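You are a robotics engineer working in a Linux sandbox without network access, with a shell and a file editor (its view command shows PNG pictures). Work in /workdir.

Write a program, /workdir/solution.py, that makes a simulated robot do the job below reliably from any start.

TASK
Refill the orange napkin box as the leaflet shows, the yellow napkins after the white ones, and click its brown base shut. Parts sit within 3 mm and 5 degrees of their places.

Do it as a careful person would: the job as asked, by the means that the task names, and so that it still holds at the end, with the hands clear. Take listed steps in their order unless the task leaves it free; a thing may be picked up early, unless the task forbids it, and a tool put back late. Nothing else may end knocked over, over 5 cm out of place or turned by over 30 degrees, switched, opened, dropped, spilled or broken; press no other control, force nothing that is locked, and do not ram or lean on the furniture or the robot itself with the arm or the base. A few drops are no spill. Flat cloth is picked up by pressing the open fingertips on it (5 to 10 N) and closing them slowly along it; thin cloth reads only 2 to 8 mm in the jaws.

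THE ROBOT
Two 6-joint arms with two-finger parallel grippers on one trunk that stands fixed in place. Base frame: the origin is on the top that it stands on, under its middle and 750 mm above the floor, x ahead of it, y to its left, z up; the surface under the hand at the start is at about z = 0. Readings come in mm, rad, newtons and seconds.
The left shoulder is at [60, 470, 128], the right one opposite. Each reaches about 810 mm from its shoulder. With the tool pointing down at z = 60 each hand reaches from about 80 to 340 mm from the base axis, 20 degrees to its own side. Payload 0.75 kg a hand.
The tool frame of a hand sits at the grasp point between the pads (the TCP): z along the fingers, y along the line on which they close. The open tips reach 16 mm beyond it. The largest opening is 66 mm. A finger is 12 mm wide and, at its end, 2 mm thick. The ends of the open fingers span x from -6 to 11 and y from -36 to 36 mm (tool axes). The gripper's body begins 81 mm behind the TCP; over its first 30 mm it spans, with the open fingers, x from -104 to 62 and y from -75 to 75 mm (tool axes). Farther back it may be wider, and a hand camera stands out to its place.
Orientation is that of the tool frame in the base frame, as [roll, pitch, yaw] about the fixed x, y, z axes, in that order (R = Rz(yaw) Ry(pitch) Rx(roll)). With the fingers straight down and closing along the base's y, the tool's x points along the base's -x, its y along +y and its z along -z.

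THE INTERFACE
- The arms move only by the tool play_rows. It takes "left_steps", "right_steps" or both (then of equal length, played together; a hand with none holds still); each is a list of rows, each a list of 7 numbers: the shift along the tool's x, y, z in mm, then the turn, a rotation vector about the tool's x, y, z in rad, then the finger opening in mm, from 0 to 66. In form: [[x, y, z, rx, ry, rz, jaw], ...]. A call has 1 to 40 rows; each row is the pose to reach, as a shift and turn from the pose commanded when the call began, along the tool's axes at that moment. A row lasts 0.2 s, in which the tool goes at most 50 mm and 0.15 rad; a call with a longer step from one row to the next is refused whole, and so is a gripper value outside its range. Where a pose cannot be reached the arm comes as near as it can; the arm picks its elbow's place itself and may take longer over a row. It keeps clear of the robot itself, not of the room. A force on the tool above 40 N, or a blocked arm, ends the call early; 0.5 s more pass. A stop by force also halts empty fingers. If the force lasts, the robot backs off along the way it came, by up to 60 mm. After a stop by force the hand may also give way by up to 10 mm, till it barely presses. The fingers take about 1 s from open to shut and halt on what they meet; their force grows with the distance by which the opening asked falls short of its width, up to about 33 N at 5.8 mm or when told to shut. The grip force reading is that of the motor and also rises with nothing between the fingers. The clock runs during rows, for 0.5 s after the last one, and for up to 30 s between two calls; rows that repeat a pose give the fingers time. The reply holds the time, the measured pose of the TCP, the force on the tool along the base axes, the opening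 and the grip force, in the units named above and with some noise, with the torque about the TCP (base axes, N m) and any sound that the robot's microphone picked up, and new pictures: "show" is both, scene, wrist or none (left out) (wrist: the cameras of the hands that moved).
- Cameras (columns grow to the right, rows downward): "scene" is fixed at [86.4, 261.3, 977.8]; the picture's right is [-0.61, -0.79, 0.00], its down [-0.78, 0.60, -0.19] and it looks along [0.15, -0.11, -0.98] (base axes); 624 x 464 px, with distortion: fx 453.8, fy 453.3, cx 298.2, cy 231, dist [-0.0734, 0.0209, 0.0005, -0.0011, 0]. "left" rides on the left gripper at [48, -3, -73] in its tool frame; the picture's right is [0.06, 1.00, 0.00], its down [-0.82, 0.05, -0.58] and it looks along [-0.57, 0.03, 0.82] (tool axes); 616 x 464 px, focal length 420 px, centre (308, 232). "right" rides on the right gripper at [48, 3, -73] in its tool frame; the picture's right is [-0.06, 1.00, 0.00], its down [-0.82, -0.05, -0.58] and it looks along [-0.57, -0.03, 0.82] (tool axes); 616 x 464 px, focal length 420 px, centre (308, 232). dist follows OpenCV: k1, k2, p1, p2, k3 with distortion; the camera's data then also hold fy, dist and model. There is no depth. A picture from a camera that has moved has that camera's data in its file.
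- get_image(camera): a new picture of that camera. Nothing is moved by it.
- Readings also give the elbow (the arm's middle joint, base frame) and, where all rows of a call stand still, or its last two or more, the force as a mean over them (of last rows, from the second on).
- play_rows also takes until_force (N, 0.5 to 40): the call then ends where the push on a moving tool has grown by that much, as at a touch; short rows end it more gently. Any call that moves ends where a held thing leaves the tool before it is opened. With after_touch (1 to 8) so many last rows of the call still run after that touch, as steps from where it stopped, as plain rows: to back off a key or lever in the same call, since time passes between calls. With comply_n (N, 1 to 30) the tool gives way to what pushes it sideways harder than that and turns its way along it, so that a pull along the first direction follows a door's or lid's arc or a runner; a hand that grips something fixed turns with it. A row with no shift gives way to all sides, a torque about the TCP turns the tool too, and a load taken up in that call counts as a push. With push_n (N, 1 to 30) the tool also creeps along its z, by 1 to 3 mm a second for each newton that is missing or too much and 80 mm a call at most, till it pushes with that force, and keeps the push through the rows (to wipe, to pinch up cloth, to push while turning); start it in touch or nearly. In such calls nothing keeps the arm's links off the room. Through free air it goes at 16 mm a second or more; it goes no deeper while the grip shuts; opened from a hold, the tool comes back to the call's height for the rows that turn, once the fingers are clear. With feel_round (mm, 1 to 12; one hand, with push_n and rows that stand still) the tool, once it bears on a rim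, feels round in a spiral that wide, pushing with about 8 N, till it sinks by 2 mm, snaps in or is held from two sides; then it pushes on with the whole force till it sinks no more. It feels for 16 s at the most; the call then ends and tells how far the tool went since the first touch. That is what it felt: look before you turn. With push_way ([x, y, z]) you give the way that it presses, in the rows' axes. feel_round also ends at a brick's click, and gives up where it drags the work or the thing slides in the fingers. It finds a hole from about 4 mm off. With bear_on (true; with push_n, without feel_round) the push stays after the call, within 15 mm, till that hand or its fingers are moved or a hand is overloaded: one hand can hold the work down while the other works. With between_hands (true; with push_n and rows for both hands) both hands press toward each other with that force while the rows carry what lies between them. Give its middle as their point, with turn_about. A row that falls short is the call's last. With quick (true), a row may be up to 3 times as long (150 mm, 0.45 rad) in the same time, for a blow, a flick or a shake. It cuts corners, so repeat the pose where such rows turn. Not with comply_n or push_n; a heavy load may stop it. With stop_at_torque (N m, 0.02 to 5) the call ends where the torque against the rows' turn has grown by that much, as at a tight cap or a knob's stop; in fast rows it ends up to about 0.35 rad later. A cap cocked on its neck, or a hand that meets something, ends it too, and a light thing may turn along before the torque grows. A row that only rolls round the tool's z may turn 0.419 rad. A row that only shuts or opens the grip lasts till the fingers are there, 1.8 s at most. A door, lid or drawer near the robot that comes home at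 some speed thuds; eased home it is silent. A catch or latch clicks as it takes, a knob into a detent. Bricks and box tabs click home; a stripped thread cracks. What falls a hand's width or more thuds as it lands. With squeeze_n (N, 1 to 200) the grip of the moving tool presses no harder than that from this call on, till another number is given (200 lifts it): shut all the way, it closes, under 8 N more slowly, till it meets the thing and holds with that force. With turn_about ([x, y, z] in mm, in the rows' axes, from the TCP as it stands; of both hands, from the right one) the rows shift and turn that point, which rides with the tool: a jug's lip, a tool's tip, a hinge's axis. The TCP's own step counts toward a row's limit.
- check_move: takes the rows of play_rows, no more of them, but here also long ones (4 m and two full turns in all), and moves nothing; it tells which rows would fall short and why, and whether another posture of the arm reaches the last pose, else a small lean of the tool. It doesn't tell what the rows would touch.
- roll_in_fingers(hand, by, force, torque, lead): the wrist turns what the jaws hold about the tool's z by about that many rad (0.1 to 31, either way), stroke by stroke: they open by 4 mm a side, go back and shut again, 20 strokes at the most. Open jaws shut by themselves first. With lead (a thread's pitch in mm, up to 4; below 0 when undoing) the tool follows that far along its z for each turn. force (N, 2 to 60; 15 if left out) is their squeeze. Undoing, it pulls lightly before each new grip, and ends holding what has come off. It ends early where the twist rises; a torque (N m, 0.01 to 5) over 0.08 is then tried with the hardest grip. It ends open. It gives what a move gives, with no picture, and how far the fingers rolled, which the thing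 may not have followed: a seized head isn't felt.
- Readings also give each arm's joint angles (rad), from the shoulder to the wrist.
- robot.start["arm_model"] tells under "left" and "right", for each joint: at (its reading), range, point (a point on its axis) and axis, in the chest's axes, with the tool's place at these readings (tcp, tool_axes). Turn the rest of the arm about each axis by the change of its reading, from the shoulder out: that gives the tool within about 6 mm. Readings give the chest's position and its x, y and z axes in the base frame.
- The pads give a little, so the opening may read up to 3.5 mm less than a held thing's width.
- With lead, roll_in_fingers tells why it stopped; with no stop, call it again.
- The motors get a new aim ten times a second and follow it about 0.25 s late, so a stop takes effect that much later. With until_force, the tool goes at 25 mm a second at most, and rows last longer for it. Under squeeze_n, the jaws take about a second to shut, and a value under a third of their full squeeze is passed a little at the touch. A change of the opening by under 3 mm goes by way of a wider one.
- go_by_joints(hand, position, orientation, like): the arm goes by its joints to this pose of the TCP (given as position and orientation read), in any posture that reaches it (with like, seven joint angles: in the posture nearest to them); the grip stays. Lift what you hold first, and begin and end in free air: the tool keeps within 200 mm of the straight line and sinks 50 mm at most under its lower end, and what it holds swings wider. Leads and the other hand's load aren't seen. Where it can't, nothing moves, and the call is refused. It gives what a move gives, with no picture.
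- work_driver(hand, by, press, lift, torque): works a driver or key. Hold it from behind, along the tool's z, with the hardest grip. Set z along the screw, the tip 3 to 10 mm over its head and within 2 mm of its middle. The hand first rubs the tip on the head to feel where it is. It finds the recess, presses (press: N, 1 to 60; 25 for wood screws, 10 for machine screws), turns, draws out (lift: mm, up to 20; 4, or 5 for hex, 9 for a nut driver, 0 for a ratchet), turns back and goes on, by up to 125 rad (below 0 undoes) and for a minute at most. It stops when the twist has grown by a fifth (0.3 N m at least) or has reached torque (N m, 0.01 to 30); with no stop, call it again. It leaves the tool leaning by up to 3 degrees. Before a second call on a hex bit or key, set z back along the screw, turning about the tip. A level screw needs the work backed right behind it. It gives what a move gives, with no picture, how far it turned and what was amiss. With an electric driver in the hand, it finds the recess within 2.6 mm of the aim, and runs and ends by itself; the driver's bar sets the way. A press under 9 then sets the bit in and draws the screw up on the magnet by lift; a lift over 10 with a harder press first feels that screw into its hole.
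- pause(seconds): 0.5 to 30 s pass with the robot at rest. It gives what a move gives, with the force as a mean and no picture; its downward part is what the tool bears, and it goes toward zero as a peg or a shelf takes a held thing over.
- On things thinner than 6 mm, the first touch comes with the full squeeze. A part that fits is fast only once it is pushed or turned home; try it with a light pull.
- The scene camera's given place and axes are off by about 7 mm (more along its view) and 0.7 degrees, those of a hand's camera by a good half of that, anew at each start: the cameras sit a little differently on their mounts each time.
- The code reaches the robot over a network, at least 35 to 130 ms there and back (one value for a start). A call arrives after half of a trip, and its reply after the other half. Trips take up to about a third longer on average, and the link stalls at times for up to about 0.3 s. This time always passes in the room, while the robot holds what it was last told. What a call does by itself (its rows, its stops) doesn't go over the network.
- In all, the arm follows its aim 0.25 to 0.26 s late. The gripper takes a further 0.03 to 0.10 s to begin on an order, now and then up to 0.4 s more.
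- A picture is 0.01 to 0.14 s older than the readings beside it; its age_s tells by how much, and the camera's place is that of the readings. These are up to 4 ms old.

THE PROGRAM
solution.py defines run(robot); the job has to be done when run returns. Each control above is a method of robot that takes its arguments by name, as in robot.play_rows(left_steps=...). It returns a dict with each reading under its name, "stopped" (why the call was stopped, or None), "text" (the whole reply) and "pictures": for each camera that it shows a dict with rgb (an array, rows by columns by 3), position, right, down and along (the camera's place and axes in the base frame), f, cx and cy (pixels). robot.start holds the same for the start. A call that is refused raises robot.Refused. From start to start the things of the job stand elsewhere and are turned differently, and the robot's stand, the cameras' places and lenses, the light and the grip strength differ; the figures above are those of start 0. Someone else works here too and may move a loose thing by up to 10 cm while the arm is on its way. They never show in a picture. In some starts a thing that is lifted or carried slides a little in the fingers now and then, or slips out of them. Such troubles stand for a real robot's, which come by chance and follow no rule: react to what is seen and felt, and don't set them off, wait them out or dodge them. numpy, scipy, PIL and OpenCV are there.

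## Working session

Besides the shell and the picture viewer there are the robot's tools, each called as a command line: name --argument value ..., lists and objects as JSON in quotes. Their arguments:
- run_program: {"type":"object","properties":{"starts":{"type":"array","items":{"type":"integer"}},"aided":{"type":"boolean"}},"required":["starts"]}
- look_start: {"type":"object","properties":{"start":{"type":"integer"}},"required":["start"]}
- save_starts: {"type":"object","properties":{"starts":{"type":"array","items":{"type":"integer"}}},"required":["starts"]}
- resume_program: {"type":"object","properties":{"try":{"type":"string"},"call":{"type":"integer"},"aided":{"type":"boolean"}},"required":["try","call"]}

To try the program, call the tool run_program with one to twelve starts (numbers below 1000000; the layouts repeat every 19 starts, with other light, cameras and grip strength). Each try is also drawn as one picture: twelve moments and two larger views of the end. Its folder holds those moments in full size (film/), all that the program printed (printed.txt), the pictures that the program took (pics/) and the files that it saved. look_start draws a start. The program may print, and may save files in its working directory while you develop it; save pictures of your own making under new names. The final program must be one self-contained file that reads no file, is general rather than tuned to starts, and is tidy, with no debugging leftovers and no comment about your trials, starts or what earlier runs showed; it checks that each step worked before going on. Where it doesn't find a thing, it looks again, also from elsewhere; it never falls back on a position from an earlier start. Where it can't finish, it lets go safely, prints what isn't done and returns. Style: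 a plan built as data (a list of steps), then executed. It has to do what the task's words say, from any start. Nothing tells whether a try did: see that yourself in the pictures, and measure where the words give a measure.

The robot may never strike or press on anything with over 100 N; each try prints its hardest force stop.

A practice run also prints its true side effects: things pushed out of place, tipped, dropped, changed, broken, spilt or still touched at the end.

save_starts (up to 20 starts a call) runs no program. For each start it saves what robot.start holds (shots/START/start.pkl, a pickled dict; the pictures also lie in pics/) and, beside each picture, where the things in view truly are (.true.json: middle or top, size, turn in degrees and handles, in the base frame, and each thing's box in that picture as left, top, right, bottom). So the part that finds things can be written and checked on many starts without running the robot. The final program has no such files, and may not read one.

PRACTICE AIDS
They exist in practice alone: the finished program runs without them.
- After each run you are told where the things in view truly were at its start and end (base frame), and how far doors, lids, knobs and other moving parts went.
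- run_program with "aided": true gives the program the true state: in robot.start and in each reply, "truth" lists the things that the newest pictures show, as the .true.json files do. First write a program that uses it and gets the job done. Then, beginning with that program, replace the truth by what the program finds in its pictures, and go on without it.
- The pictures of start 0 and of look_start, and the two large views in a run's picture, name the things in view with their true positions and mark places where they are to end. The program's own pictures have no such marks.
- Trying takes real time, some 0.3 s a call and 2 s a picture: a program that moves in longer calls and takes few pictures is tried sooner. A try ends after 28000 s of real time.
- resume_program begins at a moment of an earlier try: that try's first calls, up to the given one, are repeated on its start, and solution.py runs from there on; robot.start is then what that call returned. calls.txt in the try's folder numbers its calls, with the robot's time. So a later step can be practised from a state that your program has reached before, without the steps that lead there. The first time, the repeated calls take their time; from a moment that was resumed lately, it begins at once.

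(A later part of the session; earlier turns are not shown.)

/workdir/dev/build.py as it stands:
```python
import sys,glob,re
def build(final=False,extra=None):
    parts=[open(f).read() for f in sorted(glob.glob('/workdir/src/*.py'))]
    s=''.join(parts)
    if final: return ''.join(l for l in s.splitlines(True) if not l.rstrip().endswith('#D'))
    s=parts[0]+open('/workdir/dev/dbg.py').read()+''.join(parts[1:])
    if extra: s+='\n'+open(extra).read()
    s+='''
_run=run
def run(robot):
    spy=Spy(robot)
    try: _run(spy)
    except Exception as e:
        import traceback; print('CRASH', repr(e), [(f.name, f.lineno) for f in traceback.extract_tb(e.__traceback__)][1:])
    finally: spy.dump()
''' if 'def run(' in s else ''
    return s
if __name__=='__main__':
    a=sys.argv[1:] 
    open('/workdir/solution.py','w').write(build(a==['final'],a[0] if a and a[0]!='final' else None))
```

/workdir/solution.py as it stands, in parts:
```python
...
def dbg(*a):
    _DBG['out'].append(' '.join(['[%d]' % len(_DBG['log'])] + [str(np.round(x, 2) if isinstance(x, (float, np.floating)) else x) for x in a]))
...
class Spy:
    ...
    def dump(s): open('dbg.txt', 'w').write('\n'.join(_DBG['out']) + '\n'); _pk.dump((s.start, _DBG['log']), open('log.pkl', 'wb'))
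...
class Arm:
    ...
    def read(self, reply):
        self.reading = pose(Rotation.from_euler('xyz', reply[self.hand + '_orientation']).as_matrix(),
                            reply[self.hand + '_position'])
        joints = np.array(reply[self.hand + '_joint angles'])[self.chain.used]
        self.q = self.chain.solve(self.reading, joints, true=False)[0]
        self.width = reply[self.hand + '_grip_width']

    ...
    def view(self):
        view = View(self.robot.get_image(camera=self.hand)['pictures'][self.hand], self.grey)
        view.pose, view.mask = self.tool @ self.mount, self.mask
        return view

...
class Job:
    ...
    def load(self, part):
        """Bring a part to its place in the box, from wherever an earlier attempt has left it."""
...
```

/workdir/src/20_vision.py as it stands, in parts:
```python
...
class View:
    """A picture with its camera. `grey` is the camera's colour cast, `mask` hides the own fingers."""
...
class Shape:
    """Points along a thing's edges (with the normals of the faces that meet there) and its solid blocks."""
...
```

```bash
cd /workdir && for s in 429 430 432; do echo == $s; n=$(grep -n "left the tool" runs/029_start$s/dbg.txt | head -1 | cut -d: -f1); sed -n "$((n-12)),$((n+28))p" runs/029_start$s/dbg.txt | cut -c1-200; done
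```

```text
== 429
[156] go right 0.01 [ 56. -23. 117.   6.  79. -39.]
[157]   swing right [ 56. -23. 117.   7.  78. -40.] [ -3.6  -5.5   2.9   5.7  -4.  -10.3] 290.2
[158]   settled right [-1.1 -1.3  0.4] [-0.2 -0.1 -0.1]
[159] sight right 1.0 223.95 [-3.8 -0.6 -2.1] [-0.3 -0.1  0.1]
[160]   swing left [ 29. -17. 158. 105.  55. -50.] [-1.3  0.8  1.9 -2.1  5.8 -5.8] 295.9
[161]   settled left [-0.2  0.8  0.8] [ 0.1 -0.   0.2]
[162] base 0.81 198.06 [12.4 -2.9  9.5] [-0.6 -1.2  0.3]
[163]   settled left [-2.4  1.3 -3.3] [0.4 0.8 0.1]
[164]   settled left [ 1.9 -1.1  0.9] [-0.3 -0.5 -0.1]
[165]   moved left [-0.7 -0.5 -0.3] [ 0.  -0.1  0. ]
[166] width 10.9
[167]   moved left [-0.5 -0.5 -1.3] [ 0.2  0.2 -0.1]
[168]    TEXT ['stopped (left hand): the held thing left the tool; the commanded pose is now the measured one']
[168]   swing left [ 69.  12. 121. 147.  28. -62.] [-100.7  -22.4   34.5 -161.9   30.9   95. ] 312.9
[168] TROUBLE the left arm was stopped: stopped (left hand): the held thing left the tool; the commanded pose is now the measured one
[169]   swing right [ 56. -23. 117.   6.  79. -39.] [-0.4  0.2 -0.5  0.   0.3 -0.3] 313.7
[170]   swing left [ 68.  12. 122. 147.  28. -62.] [-1.8 -0.2 -0.7 -7.5  1.7  0.2] 314.5
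[171]   moved left [ 0.5 -0.4  3.8] [-0.4 -0.3  0.1]
[171] go left 0.0 [ 10. -32. 113.   2. 100.   9.]
[173]   swing left [ 10. -32. 113.   2.  99.   9.] [-4.1  4.2 -3.7  5.8 -3.1 -5. ] 322.2
[174]   settled left [ 0.7 -1.3  0. ] [-0.2  0.2 -0.2]
[174] go right 0.0 [ 71. -21. 117.   2.  82.  -1.]
[175]   swing right [ 71. -20. 117.   2.  82.  -2.] [ -4.7   2.5  -6.    5.4  -2.6 -13.7] 325.8
[176]   settled right [ 1.   1.4 -0.6] [-0.   0.   0.2]
[177] covered 1.0 62.89 [-1.7 -2.  -1.2] [ 0.3 -0.4 -0.1]
[177] STEP set the brown base on the box
[177] go right 0.04 [ 50. -16. 112.   8.  79. -66.]
[178]   swing right [ 50. -16. 112.   8.  79. -66.] [ 0.1 -1.6  1.3 -0.4 -0.9  6.3] 330.2
[179]   settled right [-1.3  0.4 -0.1] [ 0.1  0.2 -0.2]
[180] covered 1.0 57.0 [3.1 2.6 1.3] [0.1 0.3 0.1]
[181] MEASURE 0.87 0.1 22.24 [-2.4 -0.5  1.1] [11.8 -0.7 -5.5] box moved [-0.3  0.4  1. ] [ 0.2  0.2 -0.2]
[181]    truth white napkin wad rel [ 1.  0. 23.] yaw 1.0 tilt 0 box [175.0, -114.0, 30.0] -84.0
[181]    truth white napkin wad rel [0. 1. 9.] yaw 0.0 tilt 0 box [175.0, -114.0, 30.0] -84.0
[181]    truth yellow napkin wad rel [ 1.  1. 37.] yaw 0.0 tilt 0 box [175.0, -114.0, 30.0] -84.0
[181]    truth lifter plate rel [ 0.  1. 51.] yaw 0.0 tilt 0 box [175.0, -114.0, 30.0] -84.0
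[181]    truth brown snap base rel [41. 15. 64.] yaw 1.0 tilt 9 box [175.0, -114.0, 30.0] -84.0
[182] go left 0.0 [ 58. -11. 101.   2.  91.  -2.]
[183]   swing left [ 58. -11. 102.   2.  90.  -3.] [ -9.5  -1.8   3.9   3.7  -3.9 -10.4] 337.2
[184]   settled left [ 1.2 -1.3  0.4] [-0.1  0.2 -0.2]
[185] sight left 0.3 35.17 [ -81.6 -151.9   20.5] [ -4.8   0.5 -51.5]
[185] go right 0.0 [ 10. -34. 114.   2.  98.  11.]
== 430
[114] go right 0.0 [  28.    3.   93.   15.   88. -104.]
[115]   swing right [  28.    2.   93.   15.   88. -105.] [-0.6 -5.8  3.2 -3.  -1.  -1.8] 215.3
[116]   settled right [-0.8 -0.6  1.2] [-0.  -0.1  0.1]
[117] sight right 0.85 168.0 [ 3.2 -7.7 -9.4] [-0.9 -0.1 -0.4]
[118]   swing left [ 78.   7. 111. -18.  82. 133.] [-3.5 -0.5  3.4  2.8 -0.6 -6.1] 220.5
[119]   settled left [-0.1  0.2  0.2] [0.2 0.2 0.1]
[120] lifter 0.86 145.08 [ 4.  -3.2  2.8] [-0.7 -0.6 -0.2]
[121]   settled left [-0.4  0.5 -3.4] [0.5 0.2 0.1]
[122]   settled left [0.2 1.3 1.8] [-0.3 -0.1  0. ]
[123]   moved left [ 0.8 -1.   0.8] [-0.2 -0.1 -0. ]
[124] width 43.7
[125]   moved left [ 0.4  0.8 -2. ] [0.3 0.1 0.2]
[127]    TEXT ['stopped (left hand): the held thing left the tool; the commanded pose is now the measured one']
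[127]   swing left [ 80.  38.  59. -22.  73.  60.] [ -3.6 -89.7 183.  -49.4   3.5 203. ] 239.7
[127] TROUBLE the left arm was stopped: stopped (left hand): the held thing left the tool; the commanded pose is now the measured one
[128]   swing right [  27.    2.   93.   15.   88. -105.] [-0.  -0.  -0.3 -0.   0.3  0.1] 240.5
[129]   swing left [ 80.  38.  60. -22.  73.  60.] [ 1.5  1.  -2.6 -3.5  2.2  3.9] 241.3
[130]   moved left [-0.3  0.7  7.4] [-0.4 -0.1  0. ]
[130] go left 0.0 [ 12. -32. 113.   0. 100.   8.]
[131]   swing left [ 13. -32. 113.  -0. 100.   8.] [ 8.4 -3.7 -4.3 -4.2 -1.4  5.2] 246.3
[132]   settled left [-1.   0.1  0.6] [ 0.  -0.3  0.1]
[132] go right 0.0 [ 67. -16. 115.  -3.  80.   1.]
[133]   swing right [ 67. -16. 114.  -3.  81.   1.] [-3.   5.2 -2.7 -1.3  4.1 -2.4] 250.9
[134]   settled right [ 0.9 -0.5  0.6] [ 0.1 -0.  -0. ]
[135] sight right 1.0 225.0 [-1.3  5.4  5.7] [0.2 0.1 0.3]
[135] STEP lay the lifter plate on the wads
[135] go right 0.0 [  48.   21.   67.    3.   95. -123.]
[136]   swing right [  48.   21.   67.    2.   95. -122.] [ 2.9  4.4 -1.6 -1.5  1.9  5.9] 256.1
[137]   settled right [-0.8 -0.1 -2.2] [-0.4  0.3  0. ]
[138] sight right 0.84 166.9 [ 1.3 -1.9 -3.4] [-0.7 -0.7  0.2]
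[139] MEASURE 0.76 0.2 35.8 [ -5.5 -25.2  41.5] [ 5.  24.7 -4. ] box moved [-0.1 -0.3  1. ] [-0.2  0.2  0.1]
[139]    truth white napkin wad rel [-1.  2. 23.] yaw 0.0 tilt 0 box [230.0, -112.0, 30.0] 59.0
[139]    truth white napkin wad rel [-1.  2.  9.] yaw 0.0 tilt 0 box [230.0, -112.0, 30.0] 59.0
[139]    truth yellow napkin wad rel [ 0.  1. 37.] yaw 0.0 tilt 0 box [230.0, -112.0, 30.0] 59.0
[139]    truth lifter plate rel [82. 98. 13.] yaw 17.0 tilt 5 box [230.0, -112.0, 30.0] 59.0
[140] go left 0.0 [ 49. -29. 122.   0.  88.  -5.]
[141]   swing left [ 48. -29. 122.   0.  88.  -5.] [-2.7  1.  -2.5  1.4  2.  -2.9] 262.8
[142]   settled left [-0.2 -0.3  0.2] [ 0.1  0.2 -0.2]
[143] sight left 0.32 56.6 [82.5 14.1 -2.3] [-4.6 -1.4 -3.4]
[143] go right 0.0 [ 17. -33. 114.  -4.  98.  16.]
[144]   swing right [ 17. -33. 114.  -4.  98.  16.] [ 0.8  3.2 -3.6 -4.1  0.8 -2. ] 268.2
== 432
[121] sight left 0.91 163.01 [ 20.2 -13.6   0.9] [ -0.1  -0.5 -37.8]
[121] choose 2.25 [  16.    5.  118.   27.   61. -102.] [ 59.  43.  51.  12.  68. -34.] side -113.68
[121] go right 0.01 [ 41. -21. 118.   9.  68. -30.]
[122]   swing right [ 41. -21. 118.   9.  68. -30.] [ 1.6 -5.   1.2  1.2 -7.3  0.9] 218.6
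[123]   settled right [-0.1 -0.7  1.6] [ 0.2 -0.4  0.1]
[124] sight right 0.95 213.0 [0.2 0.6 0.3] [-0.2  0.1 -0. ]
[125]   swing left [  16.    2.  115.   26.   66. -100.] [-2.3  0.7 -5.1  0.6  6.  -1.9] 223.3
[126]   settled left [ 0.5  0.1 -0.3] [-0.1  0.2 -0.2]
[127] lifter 0.81 128.63 [-6.6 -2.7 -0.1] [ 0.5  1.5 -0.6]
[128]   settled left [0.4 0.  0.3] [-0.1 -0.   0.2]
[129]   moved left [-0.2 -0.3  0.5] [ 0.2 -0.1  0.2]
[130] width 43.4
[131]    TEXT ['stopped in row 13 (left hand): the held thing left the tool; the commanded pose is now the measured one']
[131] TROUBLE the left arm was stopped: stopped in row 13 (left hand): the held thing left the tool; the commanded pose is now the measured one
[132]   swing right [ 41. -22. 118.   9.  68. -30.] [-0.3 -0.2  0.2  0.1  0.1 -0.3] 235.8
[133]   swing left [ 21.   2. 116.  26.  66. -96.] [ 0.3 -0.6 -0.4 -1.7  4.7  1.5] 236.6
[134]   moved left [ 1.4 -0.5 -1.7] [ 0.1  0.4 -0.1]
[134] go left 0.0 [ 15. -32. 113.  -2. 100.  17.]
[136]   swing left [ 15. -31. 113.  -2. 100.  17.] [ 1.   5.7 -1.5 -4.5  3.3 -2.4] 243.8
[137]   settled left [ 0.7  0.2 -0.8] [ 0.2  0.5 -0.3]
[137] go right 0.0 [54.  3. 93.  0. 86. -2.]
[138]   swing right [54.  3. 94.  0. 86. -2.] [-0.5 -4.6  7.1 -0.8 -4.4 -0.9] 247.5
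[139]   settled right [-0.7 -1.9  0.2] [-0.2  0.1  0. ]
[140] sight right 0.97 219.0 [-0.1 -2.3  1.5] [0.1 0.1 0.1]
[140] STEP lay the lifter plate on the wads
[140] go right 0.0 [ 41.   3.  92.   5.  83. -48.]
[141]   swing right [ 41.   3.  92.   5.  83. -47.] [ 1.2  3.6 -2.   0.5  3.7  6.9] 251.5
[142]   settled right [-0.2 -0.5  0. ] [ 0.   0.2 -0.1]
[143] sight right 0.99 196.0 [-0.   2.9 -0.1] [ 0.2 -0.1 -0.1]
[144] MEASURE 0.99 0.0 0.0 [-0. -0. -0.] [ 0. -0. -0.] box moved [-0.1 -0.2  0.2] [0.2 0.1 0.1]
[144]    truth white napkin wad rel [ 0. -1. 23.] yaw 0.0 tilt 0 box [341.0, -70.0, 30.0] 67.0
[144]    truth white napkin wad rel [1. 1. 9.] yaw 0.0 tilt 0 box [341.0, -70.0, 30.0] 67.0
[144]    truth yellow napkin wad rel [-2. -1. 37.] yaw 0.0 tilt 0 box [341.0, -70.0, 30.0] 67.0
[145] go left 0.0 [ 40. -27. 121.  -2.  87.   4.]
[146]   swing left [ 40. -27. 121.  -2.  87.   4.] [-1.9 -7.1  2.6  2.1 -1.   2.8] 257.7
[147]   settled left [-1.2 -0.   1. ] [-0.4 -0.1 -0.1]
[148] sight left 0.95 170.79 [15.5 13.3  1. ] [  0.1  -0.3 -33.8]
[148] choose 2.3 [  12.    1.  122.   27.   61. -103.] [ 59.  42.  51.  12.  68. -34.] side -113.64
[148] go right 0.02 [ 26.  -9. 107.  17.  75. -65.]
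[149]   swing right [ 27.  -9. 107.  17.  75. -65.] [ 2.5  6.7 -6.5 -0.   3.2  1. ] 262.3
[150]   settled right [0.3 1.4 0.8] [ 0.  0. -0.]
```

```bash
cd /workdir && python3 - <<'EOF'
from PIL import Image
import glob
fs=['runs/029_start423/fit_007_c011.jpg','runs/029_start423/fit_015_c041.jpg','runs/029_start423/fit_016_c044.jpg','runs/029_start423/fit_017_c047.jpg']
W=Image.new('RGB',(1600,1206))
for i,f in enumerate(fs): W.paste(Image.open(f).resize((800,603),Image.LANCZOS),(i%2*800,i//2*603))
W.save('v/a.png')
EOF
```

```text
(no output)
```

View /workdir/v/a.png

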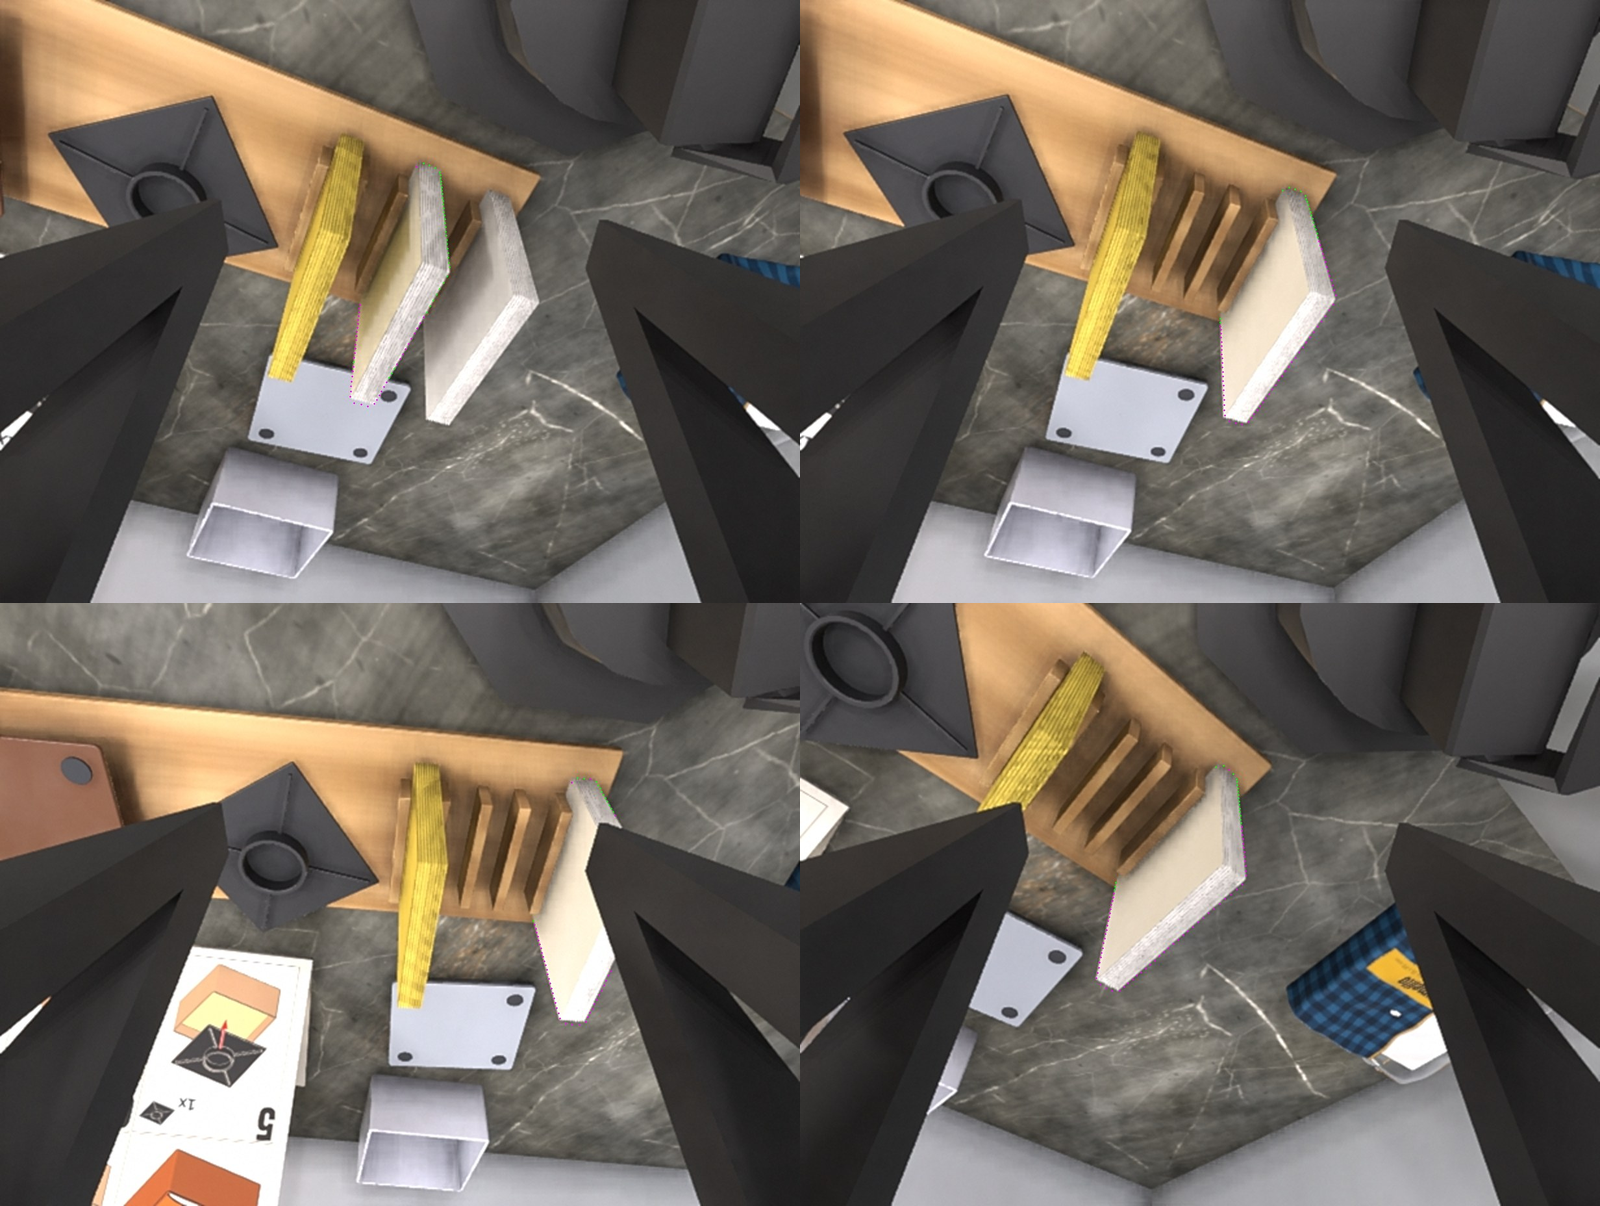

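```bash
cd /workdir && cat > dev/grab2.py <<'EOF'
# grab2.py RUNS : replay runs offline and keep every locate() call (pictures by index into log.pkl)
import sys,glob,pickle,os,re,collections,numpy as np
from multiprocessing import Pool
def one(d):
    f=d+'/loc.pkl'
    if os.path.exists(f) or not os.path.exists(d+'/log.pkl'): return
    start,log=pickle.load(open(d+'/log.pkl','rb'))
    refused=collections.Counter(int(m) for m in re.findall(r'^\[(\d+)\]\s+refused',open(d+'/dbg.txt').read(),re.M))
    class Stop(BaseException): pass
    class Replay:
        class Refused(Exception): pass
        def __init__(s): s.start=start; s.i=0
        def __getattr__(s,name):
            def g(**k):
                if refused[s.i]: refused[s.i]-=1; raise s.Refused('replayed')
                if s.i>=len(log) or log[s.i][0]!=name: raise Stop
                s.i+=1; return log[s.i-1][2]
            return g
    g={'__name__':'sol'}; exec(compile(open(d+'/solution.py').read(),'sol','exec'),g); g['_DBG']['on']=False; g['print']=lambda *a:None
    out=[]; R=Replay(); old=g['locate']
    def locate(view,shape,guesses,pixels,doubt,others=(),tries=4):
        fit=old(view,shape,guesses,pixels,doubt,others,tries); fr=sys._getframe(1); who=[]
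        while fr and len(who)<3: who.append(fr.f_code.co_name); fr=fr.f_back
        name=[k for k in('BOX','COVERED_BOX','LIFTER','BASE') if g[k] is shape]
        if not hasattr(view,'rec'): view.rec=dict(rgb=view.raw,f=view.f,centre=view.centre,dist=view.dist,grey=view.grey,mask=np.packbits(view.mask))
        out.append(dict(run=d.split('/')[-1],call=R.i,who=who,name=name[0] if name else shape.tone,shape=None if name else (shape.rows,shape.solids),view=view.rec,cam=view.pose,
                        args=(guesses,pixels,doubt,others,tries),T=fit.T,share=fit.share,count=fit.count,truth=log[R.i-1][2].get('truth') if R.i else start.get('truth')))
        return fit
    g['locate']=locate
    try: g['_run'](R)
    except Stop: pass
    pickle.dump(out,open(f,'wb')); print(d.split('/')[-1],len(out),R.i,len(log),end=' | ',flush=True)
if __name__=='__main__':
    os.chdir('/tmp')
    with Pool(2,maxtasksperchild=1) as p: p.map(one,[d for q in sys.argv[1:] for d in sorted(glob.glob('/workdir/runs/'+q+'*'))],1)
EOF
df -h /workdir | tail -1; export OMP_NUM_THREADS=1 OPENBLAS_NUM_THREADS=1; time timeout 575 python3 dev/grab2.py 029 028 027 026 024
```

```text
/dev/vda        252G   12G   70G  15% /
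029_start422 101 195 195 | 029_start421 122 229 229 | 029_start423 38 97 97 | 029_start424 100 198 198 | 029_start425 92 186 186 | 029_start426 106 207 207 | 029_start427 103 197 197 | 029_start428 103 197 197 | 029_start429 123 245 245 | 029_start430 80 188 188 | 029_start431 112 201 201 | 029_start432 122 232 232 | 028_start406 96 179 179 | 028_start407 129 227 227 | 028_start409 113 236 236 | 028_start410 104 213 213 | 028_start412 117 216 216 | 028_start414 105 214 214 | 028_start415 115 235 235 | 028_start416 99 194 194 | 028_start418 104 203 203 | 028_start419 106 222 222 | 028_start420 97 192 192 | 028_start421 152 286 286 | 027_start304 119 222 222 | 027_start399 112 224 224 | 027_start400 104 198 198 | 027_start401 91 187 187 | 027_start402 95 182 182 | 027_start403 99 206 206 | 027_start404 96 205 205 | 027_start405 104 200 200 | 027_start408 98 183 183 | 027_start411 97 197 197 | 027_start413 146 260 260 | 027_start417 105 205 205 | 026_start301 104 191 191 | 026_start302 142 266 266 | 026_start304 129 270 270 | 024_start41 97 194 194 | 024_start48 107 215 215 | 024_start49 103 197 197 | 024_start50 99 205 205 | 
real	6m50.961s
user	13m5.654s
sys	0m19.783s
```

```bash
cd /workdir && cat src/45_routes.py; sed -n '/== 430/,$p' /dev/null; sed -n '/\[143\]/,$p' runs/029_start430/dbg.txt | grep -vE "swing|settled|truth" | cut -c1-170 | head -30
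```

```text
# ---------------------------------------------------------------- postures and routes

NOTHING = np.zeros((0, 3))
STRETCHED = .4      # an elbow bent by less than this makes the arm hard to steer


def looking(target, azimuth, elevation, distance):
    """The tool pose from which its camera sees the target from that direction and distance."""
    ahead, pitch = heading(azimuth), elevation + 35 * DEG
    sight = ahead * np.cos(elevation) - Z * np.sin(elevation)
    R = axes(ahead * np.cos(pitch) - Z * np.sin(pitch), -ahead * np.sin(pitch) - Z * np.cos(pitch))
    return pose(R, target - sight * (distance - 87))


def spacing(points, other):
    return np.linalg.norm(points[:, None] - other, axis=2).min(initial=np.inf)


class Room:
    """What stands about the arms. `board` is the refill board's frame: at its pedestal, x toward the rack."""

    def __init__(self, board):
        self.board = board

    def crowding(self, points, other):
        """By how many mm these points come too near the trunk, the leaflet, the rack or the other arm."""
        x, y, z = points.T
        off_rack = np.maximum(np.abs(place(inv(self.board), points) - RACK_MIDDLE) - RACK_HALF, 0)
        return max(0, 105 - np.hypot(x, y).min(), (x - self.board[0, 3] - 80 - .5 * z).max(),
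                   25 - np.linalg.norm(off_rack[2:], axis=1).min(), 75 - spacing(points, other))

    def rate(self, arm, poses, other=NOTHING):
        """A cost for passing through the poses, low where the arm is at ease and has room; and its first posture."""
        cost = 0
        first = q = arm.chain.posture(poses[0])
        for T in poses:
            before, (q, miss) = q, arm.chain.solve(T, q)
            limit = np.minimum(q - arm.chain.low, arm.chain.high - q).min()
            cost = max(cost, miss + 12 * max(0, .5 - q[4]) + 8 * max(0, .4 - limit) + 2 * max(0, .9 - q[2])
                       + 15 * max(0, STRETCHED - q[2]) + self.crowding(arm.body(q), other) / 6
                       + np.abs(q - before).max())
        return cost, first

    def go(self, arm, options, needed=NOTHING):
        """Travel to the easiest of these (pose, penalty), clear of the room that the other arm has or will need."""
        other = np.vstack([arm.partner.body(arm.partner.q), needed])
        rated = [(*self.rate(arm, [T], other), T, penalty) for T, penalty in options]
        cost, q, T, _ = min(rated, key=lambda r: r[0] + r[3] + .3 * np.abs(r[1] - arm.q).max())
        dbg('go', arm.hand, cost, (q / DEG).round())  #D
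        if cost > 15:
            raise Trouble(f'the {arm.hand} arm cannot get there')
        self.travel(arm, T, q, 150)

    def travel(self, arm, T, q, height, load=()):
        """Go to pose T in a posture near q, with hand and load above that height on the way."""
        def stations(q, backs):
            """Postures above that one, and drawn back toward the shoulder, with the cost of each detour."""
            at, lowest = arm.chain.tool(q)[0], arm.body(q, load)[:, 2].min()
            homeward = unit((arm.chain.point[0] - at[:3, 3]) * [1, 1, 0])
            for extra, back in product((0, 40, 90), backs):
                k, miss = arm.chain.solve(shift(*homeward * back + max(0, height + extra - lowest) * Z) @ at, q)
                yield k, (extra + back) / 8 + 10 * miss + 300 * max(0, STRETCHED - k[2])

        other, goal, routes = arm.partner.body(arm.partner.q), arm.chain.solve(T, q)[0], []
        for (first, before), (last, after) in product(stations(arm.q, [0]), stations(goal, [0, 80])):
            for lean in (0, .25, .5):
                via = (first + last) / 2 - lean * np.eye(6)[1]
                postures = np.vstack([np.linspace(first, via, 8), np.linspace(via, last, 8)])
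                bodies = [arm.body(k, load) for k in postures]
                faults = sum(max(0, height - 8 - b[:, 2].min()) + self.crowding(b, other) for b in bodies)
                cost = 3 * faults + before + after + 30 * lean
                routes.append((cost, first, [via, last] if lean else [last], bodies))
        _, first, stops, bodies = min(routes, key=lambda route: route[0])
        if spacing(np.vstack(bodies), other) < min(35, spacing(arm.body(arm.q, load), other) - 10):
            raise Trouble(f'the {arm.hand} arm cannot get past the other one')
        if np.abs(first - arm.q).max() > .01:
            arm.follow(np.linspace(arm.q, first, 4)[1:])
        for stop in stops:
            arm.swing(stop)
        arm.settle(T)
[143] sight left 0.32 56.6 [82.5 14.1 -2.3] [-4.6 -1.4 -3.4]
[143] go right 0.0 [ 17. -33. 114.  -4.  98.  16.]
[145] go left 0.0 [ 12. -32. 113.   0. 100.   8.]
[148] go left 86.63 [64. 49. 32.  0. 85. -5.]
[148] TROUBLE the left arm cannot get there
[150] go left 0.0 [ 12. -32. 113.   0. 100.   8.]
[152] go right 0.0 [ 67. -15. 114.  -4.  81.   2.]
[155] sight right 1.0 225.0 [-1.6  3.   1.9] [ 0.3  0.4 -0.3]
[155] STEP lay the lifter plate on the wads
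[155] go right 0.0 [ 45.   0.  95.   3.  83. -87.]
[158] sight right 0.95 188.3 [ 2.1 -3.9 -2.3] [ 0.6 -0.7 -0.3]
[159] MEASURE 0.92 0.35 56.9 [-32.6 -17.9  49.7] [  48.9   -2.1 -171.7] box moved [ 0.2  0.2 -0.2] [ 0.3 -0.3 -0. ]
[159] go left 0.0 [ 49. -29. 122.   0.  88.  -5.]
[162] sight left 0.32 43.25 [-117.8   47.6    5.1] [-11.8  13.8 -89.4]
[162] go right 0.0 [ 16. -34. 115.  -4.  98.  15.]
[164] go left 0.0 [ 12. -32. 113.   0. 100.   8.]
[167] go left 143.14 [59. 50. 32.  0. 83. -5.]
[167] TROUBLE the left arm cannot get there
[169] go left 0.0 [ 12. -32. 113.   0. 100.   8.]
[171] go right 0.0 [ 67. -16. 115.  -4.  80.   2.]
[174] sight right 1.0 225.0 [-1.5  2.5  1.1] [-0.5  0.6  0.3]
[174] STEP lay the lifter plate on the wads
[174] go right 0.0 [  45.   10.   82.    3.   88. -106.]
[177] sight right 0.91 203.9 [ 2.1 -2.1 -2.7] [-0.2 -0.3 -0.1]
[178] MEASURE 0.81 0.38 62.42 [-19.1   2.   55.6] [  52.    -1.5 -169.8] box moved [-0.  -0.  -0.1] [0.  0.2 0. ]
[178] go left 0.0 [ 49. -29. 122.   0.  88.  -5.]
[181] sight left 0.31 42.8 [-117.9   48.3    6. ] [-11.9  13.6 -89.5]
[181] go right 0.0 [ 16. -34. 114.  -4.  98.  15.]
[183] go left 0.0 [ 12. -32. 113.   0. 100.   8.]
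[186] go left 86.68 [64. 49. 32.  0. 85. -5.]
```

```bash
cd /workdir && cat > /tmp/t.py <<'EOF'
import glob,pickle,re,numpy as np
for d in sorted(glob.glob('/workdir/runs/0*')):
    try: txt=open(d+'/calls.txt').read()
    except Exception: txt=''
    try: p=open(d+'/printed.txt').read()
    except Exception: p=''
    try: g=open(d+'/dbg.txt').read()
    except Exception: g=''
    if 'left the tool' in p+g+txt:
        steps=[l for l in g.splitlines() if 'STEP' in l or ('left the tool' in l and 'TEXT' in l)]
        out=[(steps[i-1][:50],s[:40]) for i,s in enumerate(steps) if 'TEXT' in s]
        print(d.split('/')[-1],out or p[:150])
import collections
print(collections.Counter(d.split('/')[-1][:3] for d in glob.glob('/workdir/runs/0*')))
for run,call in (('026_start304',None),('027_start413',None),('029_start429',None),('029_start430',None),('029_start432',None)):
    start,log=pickle.load(open(f'/workdir/runs/{run}/log.pkl','rb'))
    for i,(n,k,r) in enumerate(log):
        if r.get('stopped'):
            print(run)
            for n,k,r in log[i-3:i+1]: print('   ',n,len(k.get('left_steps',[])),r['time_s'],r['left_position'],r['left_grip_width'],r['left_gripper_force'],r['left_contact_force'],r['stopped'] and 'STOP')
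EOF
python3 /tmp/t.py
```

```text
015_start8 [('[185] STEP lay the lifter plate on the wads', "[201]    TEXT ['stopped in row 7 (left h"), ("[201]    TEXT ['stopped in row 7 (left hand): the ", "[202]    TEXT ['stopped (left hand): the")]
025_start301 lay the first white wad in the box: the left arm was stopped: stopped (left hand): the held thing left the tool; the commanded pose is now the measure
025_start304 set the brown base on the box: the fingers missed the brown base
set the brown base on the box: lost sight of the brown base or the box
set the brown 
026_start304 [('[134] STEP lay the lifter plate on the wads', "[148]    TEXT ['stopped in row 12 (left ")]
027_start413 [('[138] STEP lay the lifter plate on the wads', "[153]    TEXT ['stopped in row 13 (left ")]
029_start429 [('[152] STEP set the brown base on the box', "[168]    TEXT ['stopped (left hand): the")]
029_start430 [('[110] STEP lay the lifter plate on the wads', "[127]    TEXT ['stopped (left hand): the")]
029_start432 [('[116] STEP lay the lifter plate on the wads', "[131]    TEXT ['stopped in row 13 (left ")]
Counter({'025': 12, '028': 12, '027': 12, '029': 12, '014': 8, '021': 8, '016': 6, '023': 6, '018': 6, '022': 6, '017': 6, '020': 6, '015': 4, '024': 4, '004': 3, '026': 3, '013': 2, '008': 1, '003': 1, '006': 1, '009': 1, '011': 1, '002': 1, '012': 1, '007': 1, '010': 1, '005': 1})
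026_start304
    play_rows 11 255.8 [291.1, 313.5, 48.4] 65.9 0.1 [-2.6, -0.6, -1.9] None
    play_rows 7 257.8 [292.5, 313.4, 26.5] 65.9 0.0 [-0.6, 0.3, -1.4] None
    play_rows 2 259.1 [292.5, 313.3, 26.6] 44.1 24.1 [-0.3, -0.8, -0.2] None
    play_rows 12 261.9 [291.8, 313.6, 96.1] 0.1 18.5 [-1.6, 0.2, -0.6] STOP
027_start413
    play_rows 11 261.5 [336.9, 250.1, 50.1] 65.9 0.1 [2.2, -0.1, -0.3] None
    play_rows 7 263.5 [337.1, 249.9, 28.5] 65.9 0.0 [2.5, -2.3, -0.1] None
    play_rows 2 265.4 [337.2, 250.3, 28.4] 43.5 19.9 [0.3, 0.4, 0.5] None
    play_rows 13 268.6 [336.7, 278.8, 97.3] 0.1 15.7 [-2.3, 0.3, -0.7] STOP
029_start429
    play_rows 10 306.6 [282.1, 157.9, 70.4] 64.4 0.0 [1.1, -0.9, -1.1] None
    play_rows 2 308.4 [281.5, 158.5, 69.9] 10.9 30.9 [-1.0, 0.1, -0.6] None
    play_rows 10 310.9 [282.3, 157.9, 139.4] 10.9 31.4 [-1.0, -1.4, -3.3] None
    go_by_joints 0 312.9 [203.0, -33.7, 138.0] 0.2 23.9 [2.3, -6.3, -3.0] STOP
029_start430
    play_rows 2 232.1 [216.4, 225.9, 35.3] 43.7 33.2 [0.7, -2.1, 0.0] None
    play_rows 12 235.1 [217.2, 239.1, 102.5] 43.6 32.0 [-0.1, 0.3, -1.6] None
    play_rows 8 237.5 [216.8, 239.0, 111.0] 43.6 31.9 [0.8, -1.9, -0.4] None
    go_by_joints 0 239.7 [233.3, -71.7, 104.3] 0.3 25.7 [1.4, -11.2, 0.2] STOP
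029_start432
    play_rows 11 228.5 [339.5, 251.4, 51.6] 65.8 0.0 [-0.9, 0.0, -1.5] None
    play_rows 7 230.5 [338.9, 251.1, 29.8] 65.8 0.1 [0.5, 0.4, -0.6] None
    play_rows 2 231.8 [338.9, 251.1, 29.8] 43.4 32.9 [-0.1, 0.0, 0.2] None
    play_rows 13 235.0 [339.9, 277.1, 99.7] 0.1 23.4 [0.9, -0.6, 0.4] STOP
```

```bash
cd /workdir && cat > /tmp/t.py <<'EOF'
import glob,re,numpy as np,collections
np.set_printoptions(precision=1,suppress=True,linewidth=200)
F=collections.defaultdict(list)
for d in sorted(glob.glob('/workdir/runs/02[2346789]*')):
    step=None;n=0
    for l in open(d+'/dbg.txt'):
        if 'STEP' in l: step=[w for w in('first','second','yellow','lifter','brown','click','hands','find') if w in l][0]; n=0
        if ' watch ' in l:
            b=re.findall(r'\[([-\d. e]+)\]',l); box=np.array(b[1].split(),float); g=np.array((b[3]+' '+b[4]).split(),float); g[:3]-=box
            k='wad' if step in('first','second','yellow') else step
            if n==0: F[k].append((d.split('/')[-1],g))
            elif np.linalg.norm(g[:3])>5 or np.abs(g[3:]).max()>5: print('later',d.split('/')[-1],step,n,b[0],g)
            n+=1
for k,v in F.items():
    G=np.array([g for _,g in v]); m=np.median(G,0); s=np.median(np.abs(G-m),0)*1.48; print(k,len(v),'median',m,'sd',s)
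    for r,g in v:
        if (np.abs(g-m)>3.2*s).any(): print('   ',r,g)
EOF
python3 /tmp/t.py
```

```text
later 022_start207 lifter 1 155 [-1.3 -4.   3.4 -0.2  0.  -0. ]
later 022_start43 lifter 1 149 [ 2.6 -4.   3.1 -0.7  0.5  0.5]
later 022_start52 yellow 3 112 [-1.8  2.4  0.   7.  -6.9  6.8]
later 022_start52 yellow 1 129 [ 3.8  7.6 -2.5  1.5 -3.5 -0.3]
later 022_start52 yellow 4 135 [ 1.   2.9  1.4  7.4 -9.4  7. ]
later 022_start52 yellow 1 152 [ 5.7 11.6 -4.8  1.4 -3.1 -1.3]
later 022_start52 yellow 5 160 [ -3.8 -16.8   0.8  -0.1   0.1   0.8]
later 028_start407 lifter 2 153 [-0.9 -4.1  3.  -0.2  0.6  0.4]
later 028_start421 first 6 37 [-1.2  7.   0.  -0.3  0.4 -3.5]
wad 166 median [-0.8 -1.9  4.5  0.1  0.1  0.2] sd [4.4 4.4 7.  0.4 0.4 0.8]
    022_start207 [ -3.6 -10.8   6.7   1.6   0.1   0.3]
    022_start52 [-3.4 -4.2  1.8  1.9 -1.3  1.8]
    022_start52 [ -3.6 -11.9   2.9   2.   -1.2  -4.8]
    022_start52 [ 2.4 -8.5 -2.5  9.1  1.6  8.6]
    022_start52 [ 2.5 -0.6  3.5 11.9  0.6 12.4]
    022_start52 [ 1.8 -0.3  0.5 10.6  1.7 10.5]
    023_start51 [ 4.6  3.1 -2.2  2.7  0.7  2.7]
    023_start51 [ 3.7  1.1 -4.7  2.4  0.6  2.7]
    026_start302 [-3.8 -8.4 10.7 -1.8 -3.8 -5.9]
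    026_start302 [ -3.1 -10.3   7.6  -1.   -4.9  -4.8]
    026_start302 [ -4.1 -15.    1.8  -1.   -3.7  -5.5]
    027_start401 [ 2.5 15.2  4.   0.   0.3 -0.3]
    027_start401 [ 5.8 13.9  4.8  1.  -0.1  0.6]
    027_start413 [ 1.7 -4.2  9.8 -1.8  0.2  0.1]
    028_start420 [ 5.2 14.   5.   0.4  0.2  0.1]
    028_start420 [ 4.2 16.8  6.2  0.8  0.1  0.2]
    028_start420 [ 3.8 15.8  4.7  0.6  0.1  0.1]
    028_start421 [ -3.   -5.6 -19.1   1.4   1.2  -1. ]
    028_start421 [ -4.4  -6.8 -21.    1.3   1.1  -1.3]
    029_start428 [-10.5   3.6  13.   -0.2  -1.7   1.8]
    029_start432 [  0.5 -12.9  -1.5  -1.1  -1.4   0.9]
lifter 52 median [-1.4 -1.6  1.1  0.2  0.  -0.1] sd [4.7 3.4 6.2 0.5 0.4 0.9]
    022_start43 [-3.1 -4.5 -0.2  0.4  0.3  4. ]
    022_start44 [-1.3 -3.5 -2.7  0.2  0.5 -4.3]
    023_start47 [ 2.4 -1.2 -3.9  0.3  0.  -3.6]
    023_start51 [ 2.9  4.5 -7.1  1.2  1.1  3.1]
    026_start302 [ -2.1 -11.    2.7   1.7  -3.2  -1.5]
    027_start405 [-1.8 -2.1  1.6  0.2  0.6 -3.3]
    027_start417 [ 1.5 -0.7 -3.8 -0.6 -0.6 -3.9]
    028_start415 [-5.6 -8.1  6.2 -0.6 -0.2  3.2]
    028_start421 [ 3.5 -2.  -7.1 -0.4  0.3 -3.9]
    029_start422 [-4.3 -4.6  0.4  0.5  0.3 -4.8]
    029_start426 [-1.9 -1.4  0.6  0.2 -0.3  6.8]
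    029_start428 [-10.5   2.7   9.6  -0.1  -0.    5.3]
    029_start429 [-1.6  1.8 -1.6 -1.7  0.2 -1.5]
    029_start432 [ 0.8 -7.2  5.8  0.1 -0.   3.7]
brown 52 median [ 2.2 -3.   0.5 -0.2 -0.1  0.1] sd [6.2 6.3 4.8 0.5 0.4 0.8]
    022_start43 [-2.7 -0.1 -3.1  0.9 -1.4  6.8]
    024_start50 [ 6.   4.1 -8.5  1.7 -0.9  2.4]
    026_start302 [ 0.6 -1.3 -4.7  7.6 -1.7 -6.7]
    027_start402 [-11.2  -0.7 -15.3  -0.    1.1  -0.7]
    028_start421 [-12.6  -9.3 -15.6  -0.1   2.2  -0.1]
    029_start421 [ 1.8 -6.8 -3.6  1.  -0.6  3.9]
    029_start429 [-11.5  -3.1   2.1  -7.1   5.2   4.8]
```

```bash
cd /workdir && cat > dev/lc.py <<'EOF'
exec(open('/workdir/dev/lib.py').read())
import collections
np.set_printoptions(precision=2,suppress=True,linewidth=200)
def calls(test,*runs):
    for q in runs or ('02','03'):
        for f in sorted(glob.glob('/workdir/runs/'+q+'*/loc.pkl')):
            for r in pickle.load(open(f,'rb')):
                if test(r): yield r
def lview(r,gain=1):
    d=r['view']; rgb=d['rgb'] if gain==1 else np.clip(d['rgb']*gain,0,255).astype(np.uint8)
    v=View(dict(rgb=rgb,right=X,down=Y,along=Z,position=np.zeros(3),f=d['f'][0],fy=d['f'][1],cx=d['centre'][0],cy=d['centre'][1],dist=d['dist']),d['grey'])
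    v.pose=r['cam']; v.mask=np.unpackbits(d['mask'])[:v.height*v.width].reshape(v.height,v.width)>0; return v
def lshape(r):
    if r['shape'] is None: return globals()[r['name']]
    s=Shape(r['name']); s.rows,s.solids=r['shape']; return s
def redo(r,gain=1): return locate(lview(r,gain),lshape(r),*r['args'])
EOF
cat > /tmp/t.py <<'EOF'
exec(open('/workdir/dev/lc.py').read())
S=collections.defaultdict(list); B={}
for r in calls(lambda r:True):
    S[r['name'],r['who'][0],r['who'][1] if r['who'][0] in('hunt','find_near') else ''].append((round(r['share'],2),r['run'][1:3]+'_'+r['run'][9:],r['call']))
    if r['who'][0]=='find' and r['name']=='pale' and r['run'] not in B: B[r['run']]=int(np.median(r['view']['rgb'].max(2))),round(float(r['share']),2)
for k,v in sorted(S.items()):
    v.sort(); print(k,len(v),'median',v[len(v)//2][0],'low',[(float(a),b,c) for a,b,c in v[:4]])
print(sorted(B.values()))
EOF
python3 /tmp/t.py
```

```text
('BASE', 'find_near', 'sight') 87 median 0.84 low [(0.25, '29_429', 185), (0.7699999809265137, '27_411', 9), (0.7799999713897705, '27_411', 144), (0.800000011920929, '28_420', 143)]
('BASE', 'hunt', 'find_near') 1 median 0.3 low [(0.30000001192092896, '29_429', 185)]
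('BASE', 'hunt', 'from_above') 44 median 0.86 low [(0.4300000071525574, '26_302', 0), (0.44999998807907104, '29_423', 0), (0.550000011920929, '27_404', 0), (0.6899999976158142, '29_426', 0)]
('BASE', 'measure', '') 96 median 0.89 low [(0.10000000149011612, '29_429', 181), (0.12999999523162842, '29_429', 181), (0.25999999046325684, '26_302', 243), (0.7300000190734863, '26_302', 243)]
('BASE', 'pick', '') 43 median 0.83 low [(0.5899999737739563, '26_302', 217), (0.6299999952316284, '27_411', 150), (0.6899999976158142, '28_415', 186), (0.7200000286102295, '29_432', 183)]
('BASE', 'watch', '') 512 median 0.86 low [(0.10000000149011612, '28_421', 254), (0.25999999046325684, '29_429', 210), (0.4000000059604645, '26_302', 225), (0.49000000953674316, '27_405', 169)]
('BOX', 'find_near', 'sight') 278 median 0.94 low [(0.5699999928474426, '29_429', 177), (0.5699999928474426, '29_429', 180), (0.6100000143051147, '29_429', 196), (0.6399999856948853, '29_427', 87)]
('BOX', 'hunt', 'find_near') 4 median 0.61 low [(0.5699999928474426, '29_429', 177), (0.5699999928474426, '29_429', 180), (0.6100000143051147, '29_429', 196), (0.6200000047683716, '29_427', 87)]
('BOX', 'hunt', 'from_above') 43 median 0.74 low [(0.4300000071525574, '27_399', 0), (0.47999998927116394, '26_301', 0), (0.5299999713897705, '26_302', 0), (0.5899999737739563, '26_304', 0)]
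('BOX', 'measure', '') 400 median 0.88 low [(0.4399999976158142, '29_427', 73), (0.47999998927116394, '29_427', 80), (0.6100000143051147, '29_427', 63), (0.6700000166893005, '28_420', 67)]
('BOX', 'watch', '') 932 median 0.95 low [(0.6499999761581421, '28_421', 192), (0.6499999761581421, '29_427', 98), (0.6600000262260437, '26_302', 191), (0.6600000262260437, '29_426', 130)]
('COVERED_BOX', 'find_near', 'sight') 4 median 1.0 low [(0.8799999952316284, '29_427', 87), (1.0, '29_429', 177), (1.0, '29_429', 180), (1.0, '29_429', 196)]
('LIFTER', 'find_near', 'sight') 48 median 0.92 low [(0.20999999344348907, '28_410', 114), (0.25999999046325684, '29_430', 143), (0.27000001072883606, '29_430', 162), (0.2800000011920929, '29_430', 181)]
('LIFTER', 'hunt', 'find_near') 19 median 0.92 low [(0.3100000023841858, '29_430', 181), (0.3199999928474426, '29_430', 143), (0.3199999928474426, '29_430', 162), (0.8799999952316284, '24_50', 124)]
('LIFTER', 'hunt', 'from_above') 3 median 0.47 low [(0.46000000834465027, '29_430', 167), (0.4699999988079071, '29_430', 148), (0.47999998927116394, '29_430', 186)]
('LIFTER', 'measure', '') 80 median 0.85 low [(0.0, '29_432', 144), (0.029999999329447746, '26_304', 160), (0.05000000074505806, '29_430', 178), (0.05999999865889549, '29_430', 159)]
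('LIFTER', 'pick', '') 45 median 0.86 low [(0.6800000071525574, '26_301', 126), (0.6899999976158142, '26_302', 179), (0.6899999976158142, '27_404', 127), (0.6899999976158142, '29_424', 120)]
('LIFTER', 'watch', '') 322 median 0.83 low [(0.3700000047683716, '28_409', 170), (0.46000000834465027, '26_302', 187), (0.4699999988079071, '29_426', 135), (0.5, '24_48', 154)]
('dark', 'fit_camera', '') 86 median 0.95 low [(0.7900000214576721, '28_420', 0), (0.800000011920929, '29_427', 0), (0.8399999737739563, '27_401', 0), (0.8700000047683716, '26_302', 0)]
('pale', 'find', '') 97 median 0.69 low [(0.1599999964237213, '29_423', 73), (0.18000000715255737, '29_423', 89), (0.1899999976158142, '29_423', 79), (0.20000000298023224, '29_423', 41)]
('pale', 'pick', '') 85 median 0.88 low [(0.5299999713897705, '29_426', 17), (0.5699999928474426, '29_427', 44), (0.6399999856948853, '27_408', 47), (0.6499999761581421, '28_420', 19)]
('white', 'measure', '') 177 median 1.0 low [(0.6800000071525574, '29_427', 73), (0.7599999904632568, '29_427', 80), (0.9700000286102295, '28_416', 65), (0.9700000286102295, '28_421', 146)]
('white', 'watch', '') 708 median 0.99 low [(0.1899999976158142, '28_421', 70), (0.4699999988079071, '28_420', 27), (0.4699999988079071, '28_420', 58), (0.5299999713897705, '26_302', 25)]
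('yellow', 'find', '') 42 median 0.91 low [(0.8500000238418579, '26_301', 89), (0.8500000238418579, '27_400', 90), (0.8500000238418579, '29_429', 76), (0.8600000143051147, '28_407', 89)]
('yellow', 'measure', '') 66 median 1.0 low [(0.9800000190734863, '29_427', 117), (0.9900000095367432, '27_401', 108), (1.0, '24_41', 103), (1.0, '24_41', 113)]
('yellow', 'pick', '') 42 median 0.94 low [(0.8299999833106995, '28_418', 88), (0.8399999737739563, '26_302', 129), (0.8500000238418579, '28_406', 84), (0.8500000238418579, '28_412', 106)]
('yellow', 'watch', '') 322 median 0.98 low [(0.07999999821186066, '28_421', 192), (0.4000000059604645, '28_420', 102), (0.5400000214576721, '28_416', 107), (0.550000011920929, '26_302', 137)]
[(56, 0.95), (60, 0.78), (60, 0.83), (60, 0.91), (60, 0.99), (62, 0.62), (63, 0.94), (65, 0.82), (65, 0.87), (65, 0.91), (66, 0.66), (66, 0.91), (67, 0.87), (68, 0.95), (68, 0.95), (69, 0.67), (70, 0.89), (71, 0.71), (71, 0.82), (71, 0.84), (71, 0.9), (72, 0.69), (74, 0.67), (74, 0.68), (74, 0.81), (74, 0.83), (74, 0.85), (74, 0.9), (75, 0.57), (75, 0.71), (76, 0.75), (76, 0.89), (80, 0.72), (80, 0.85), (80, 0.86), (82, 0.65), (89, 0.62), (89, 0.66), (91, 0.71), (92, 0.49), (93, 0.55), (99, 0.73), (108, 0.52)]
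```

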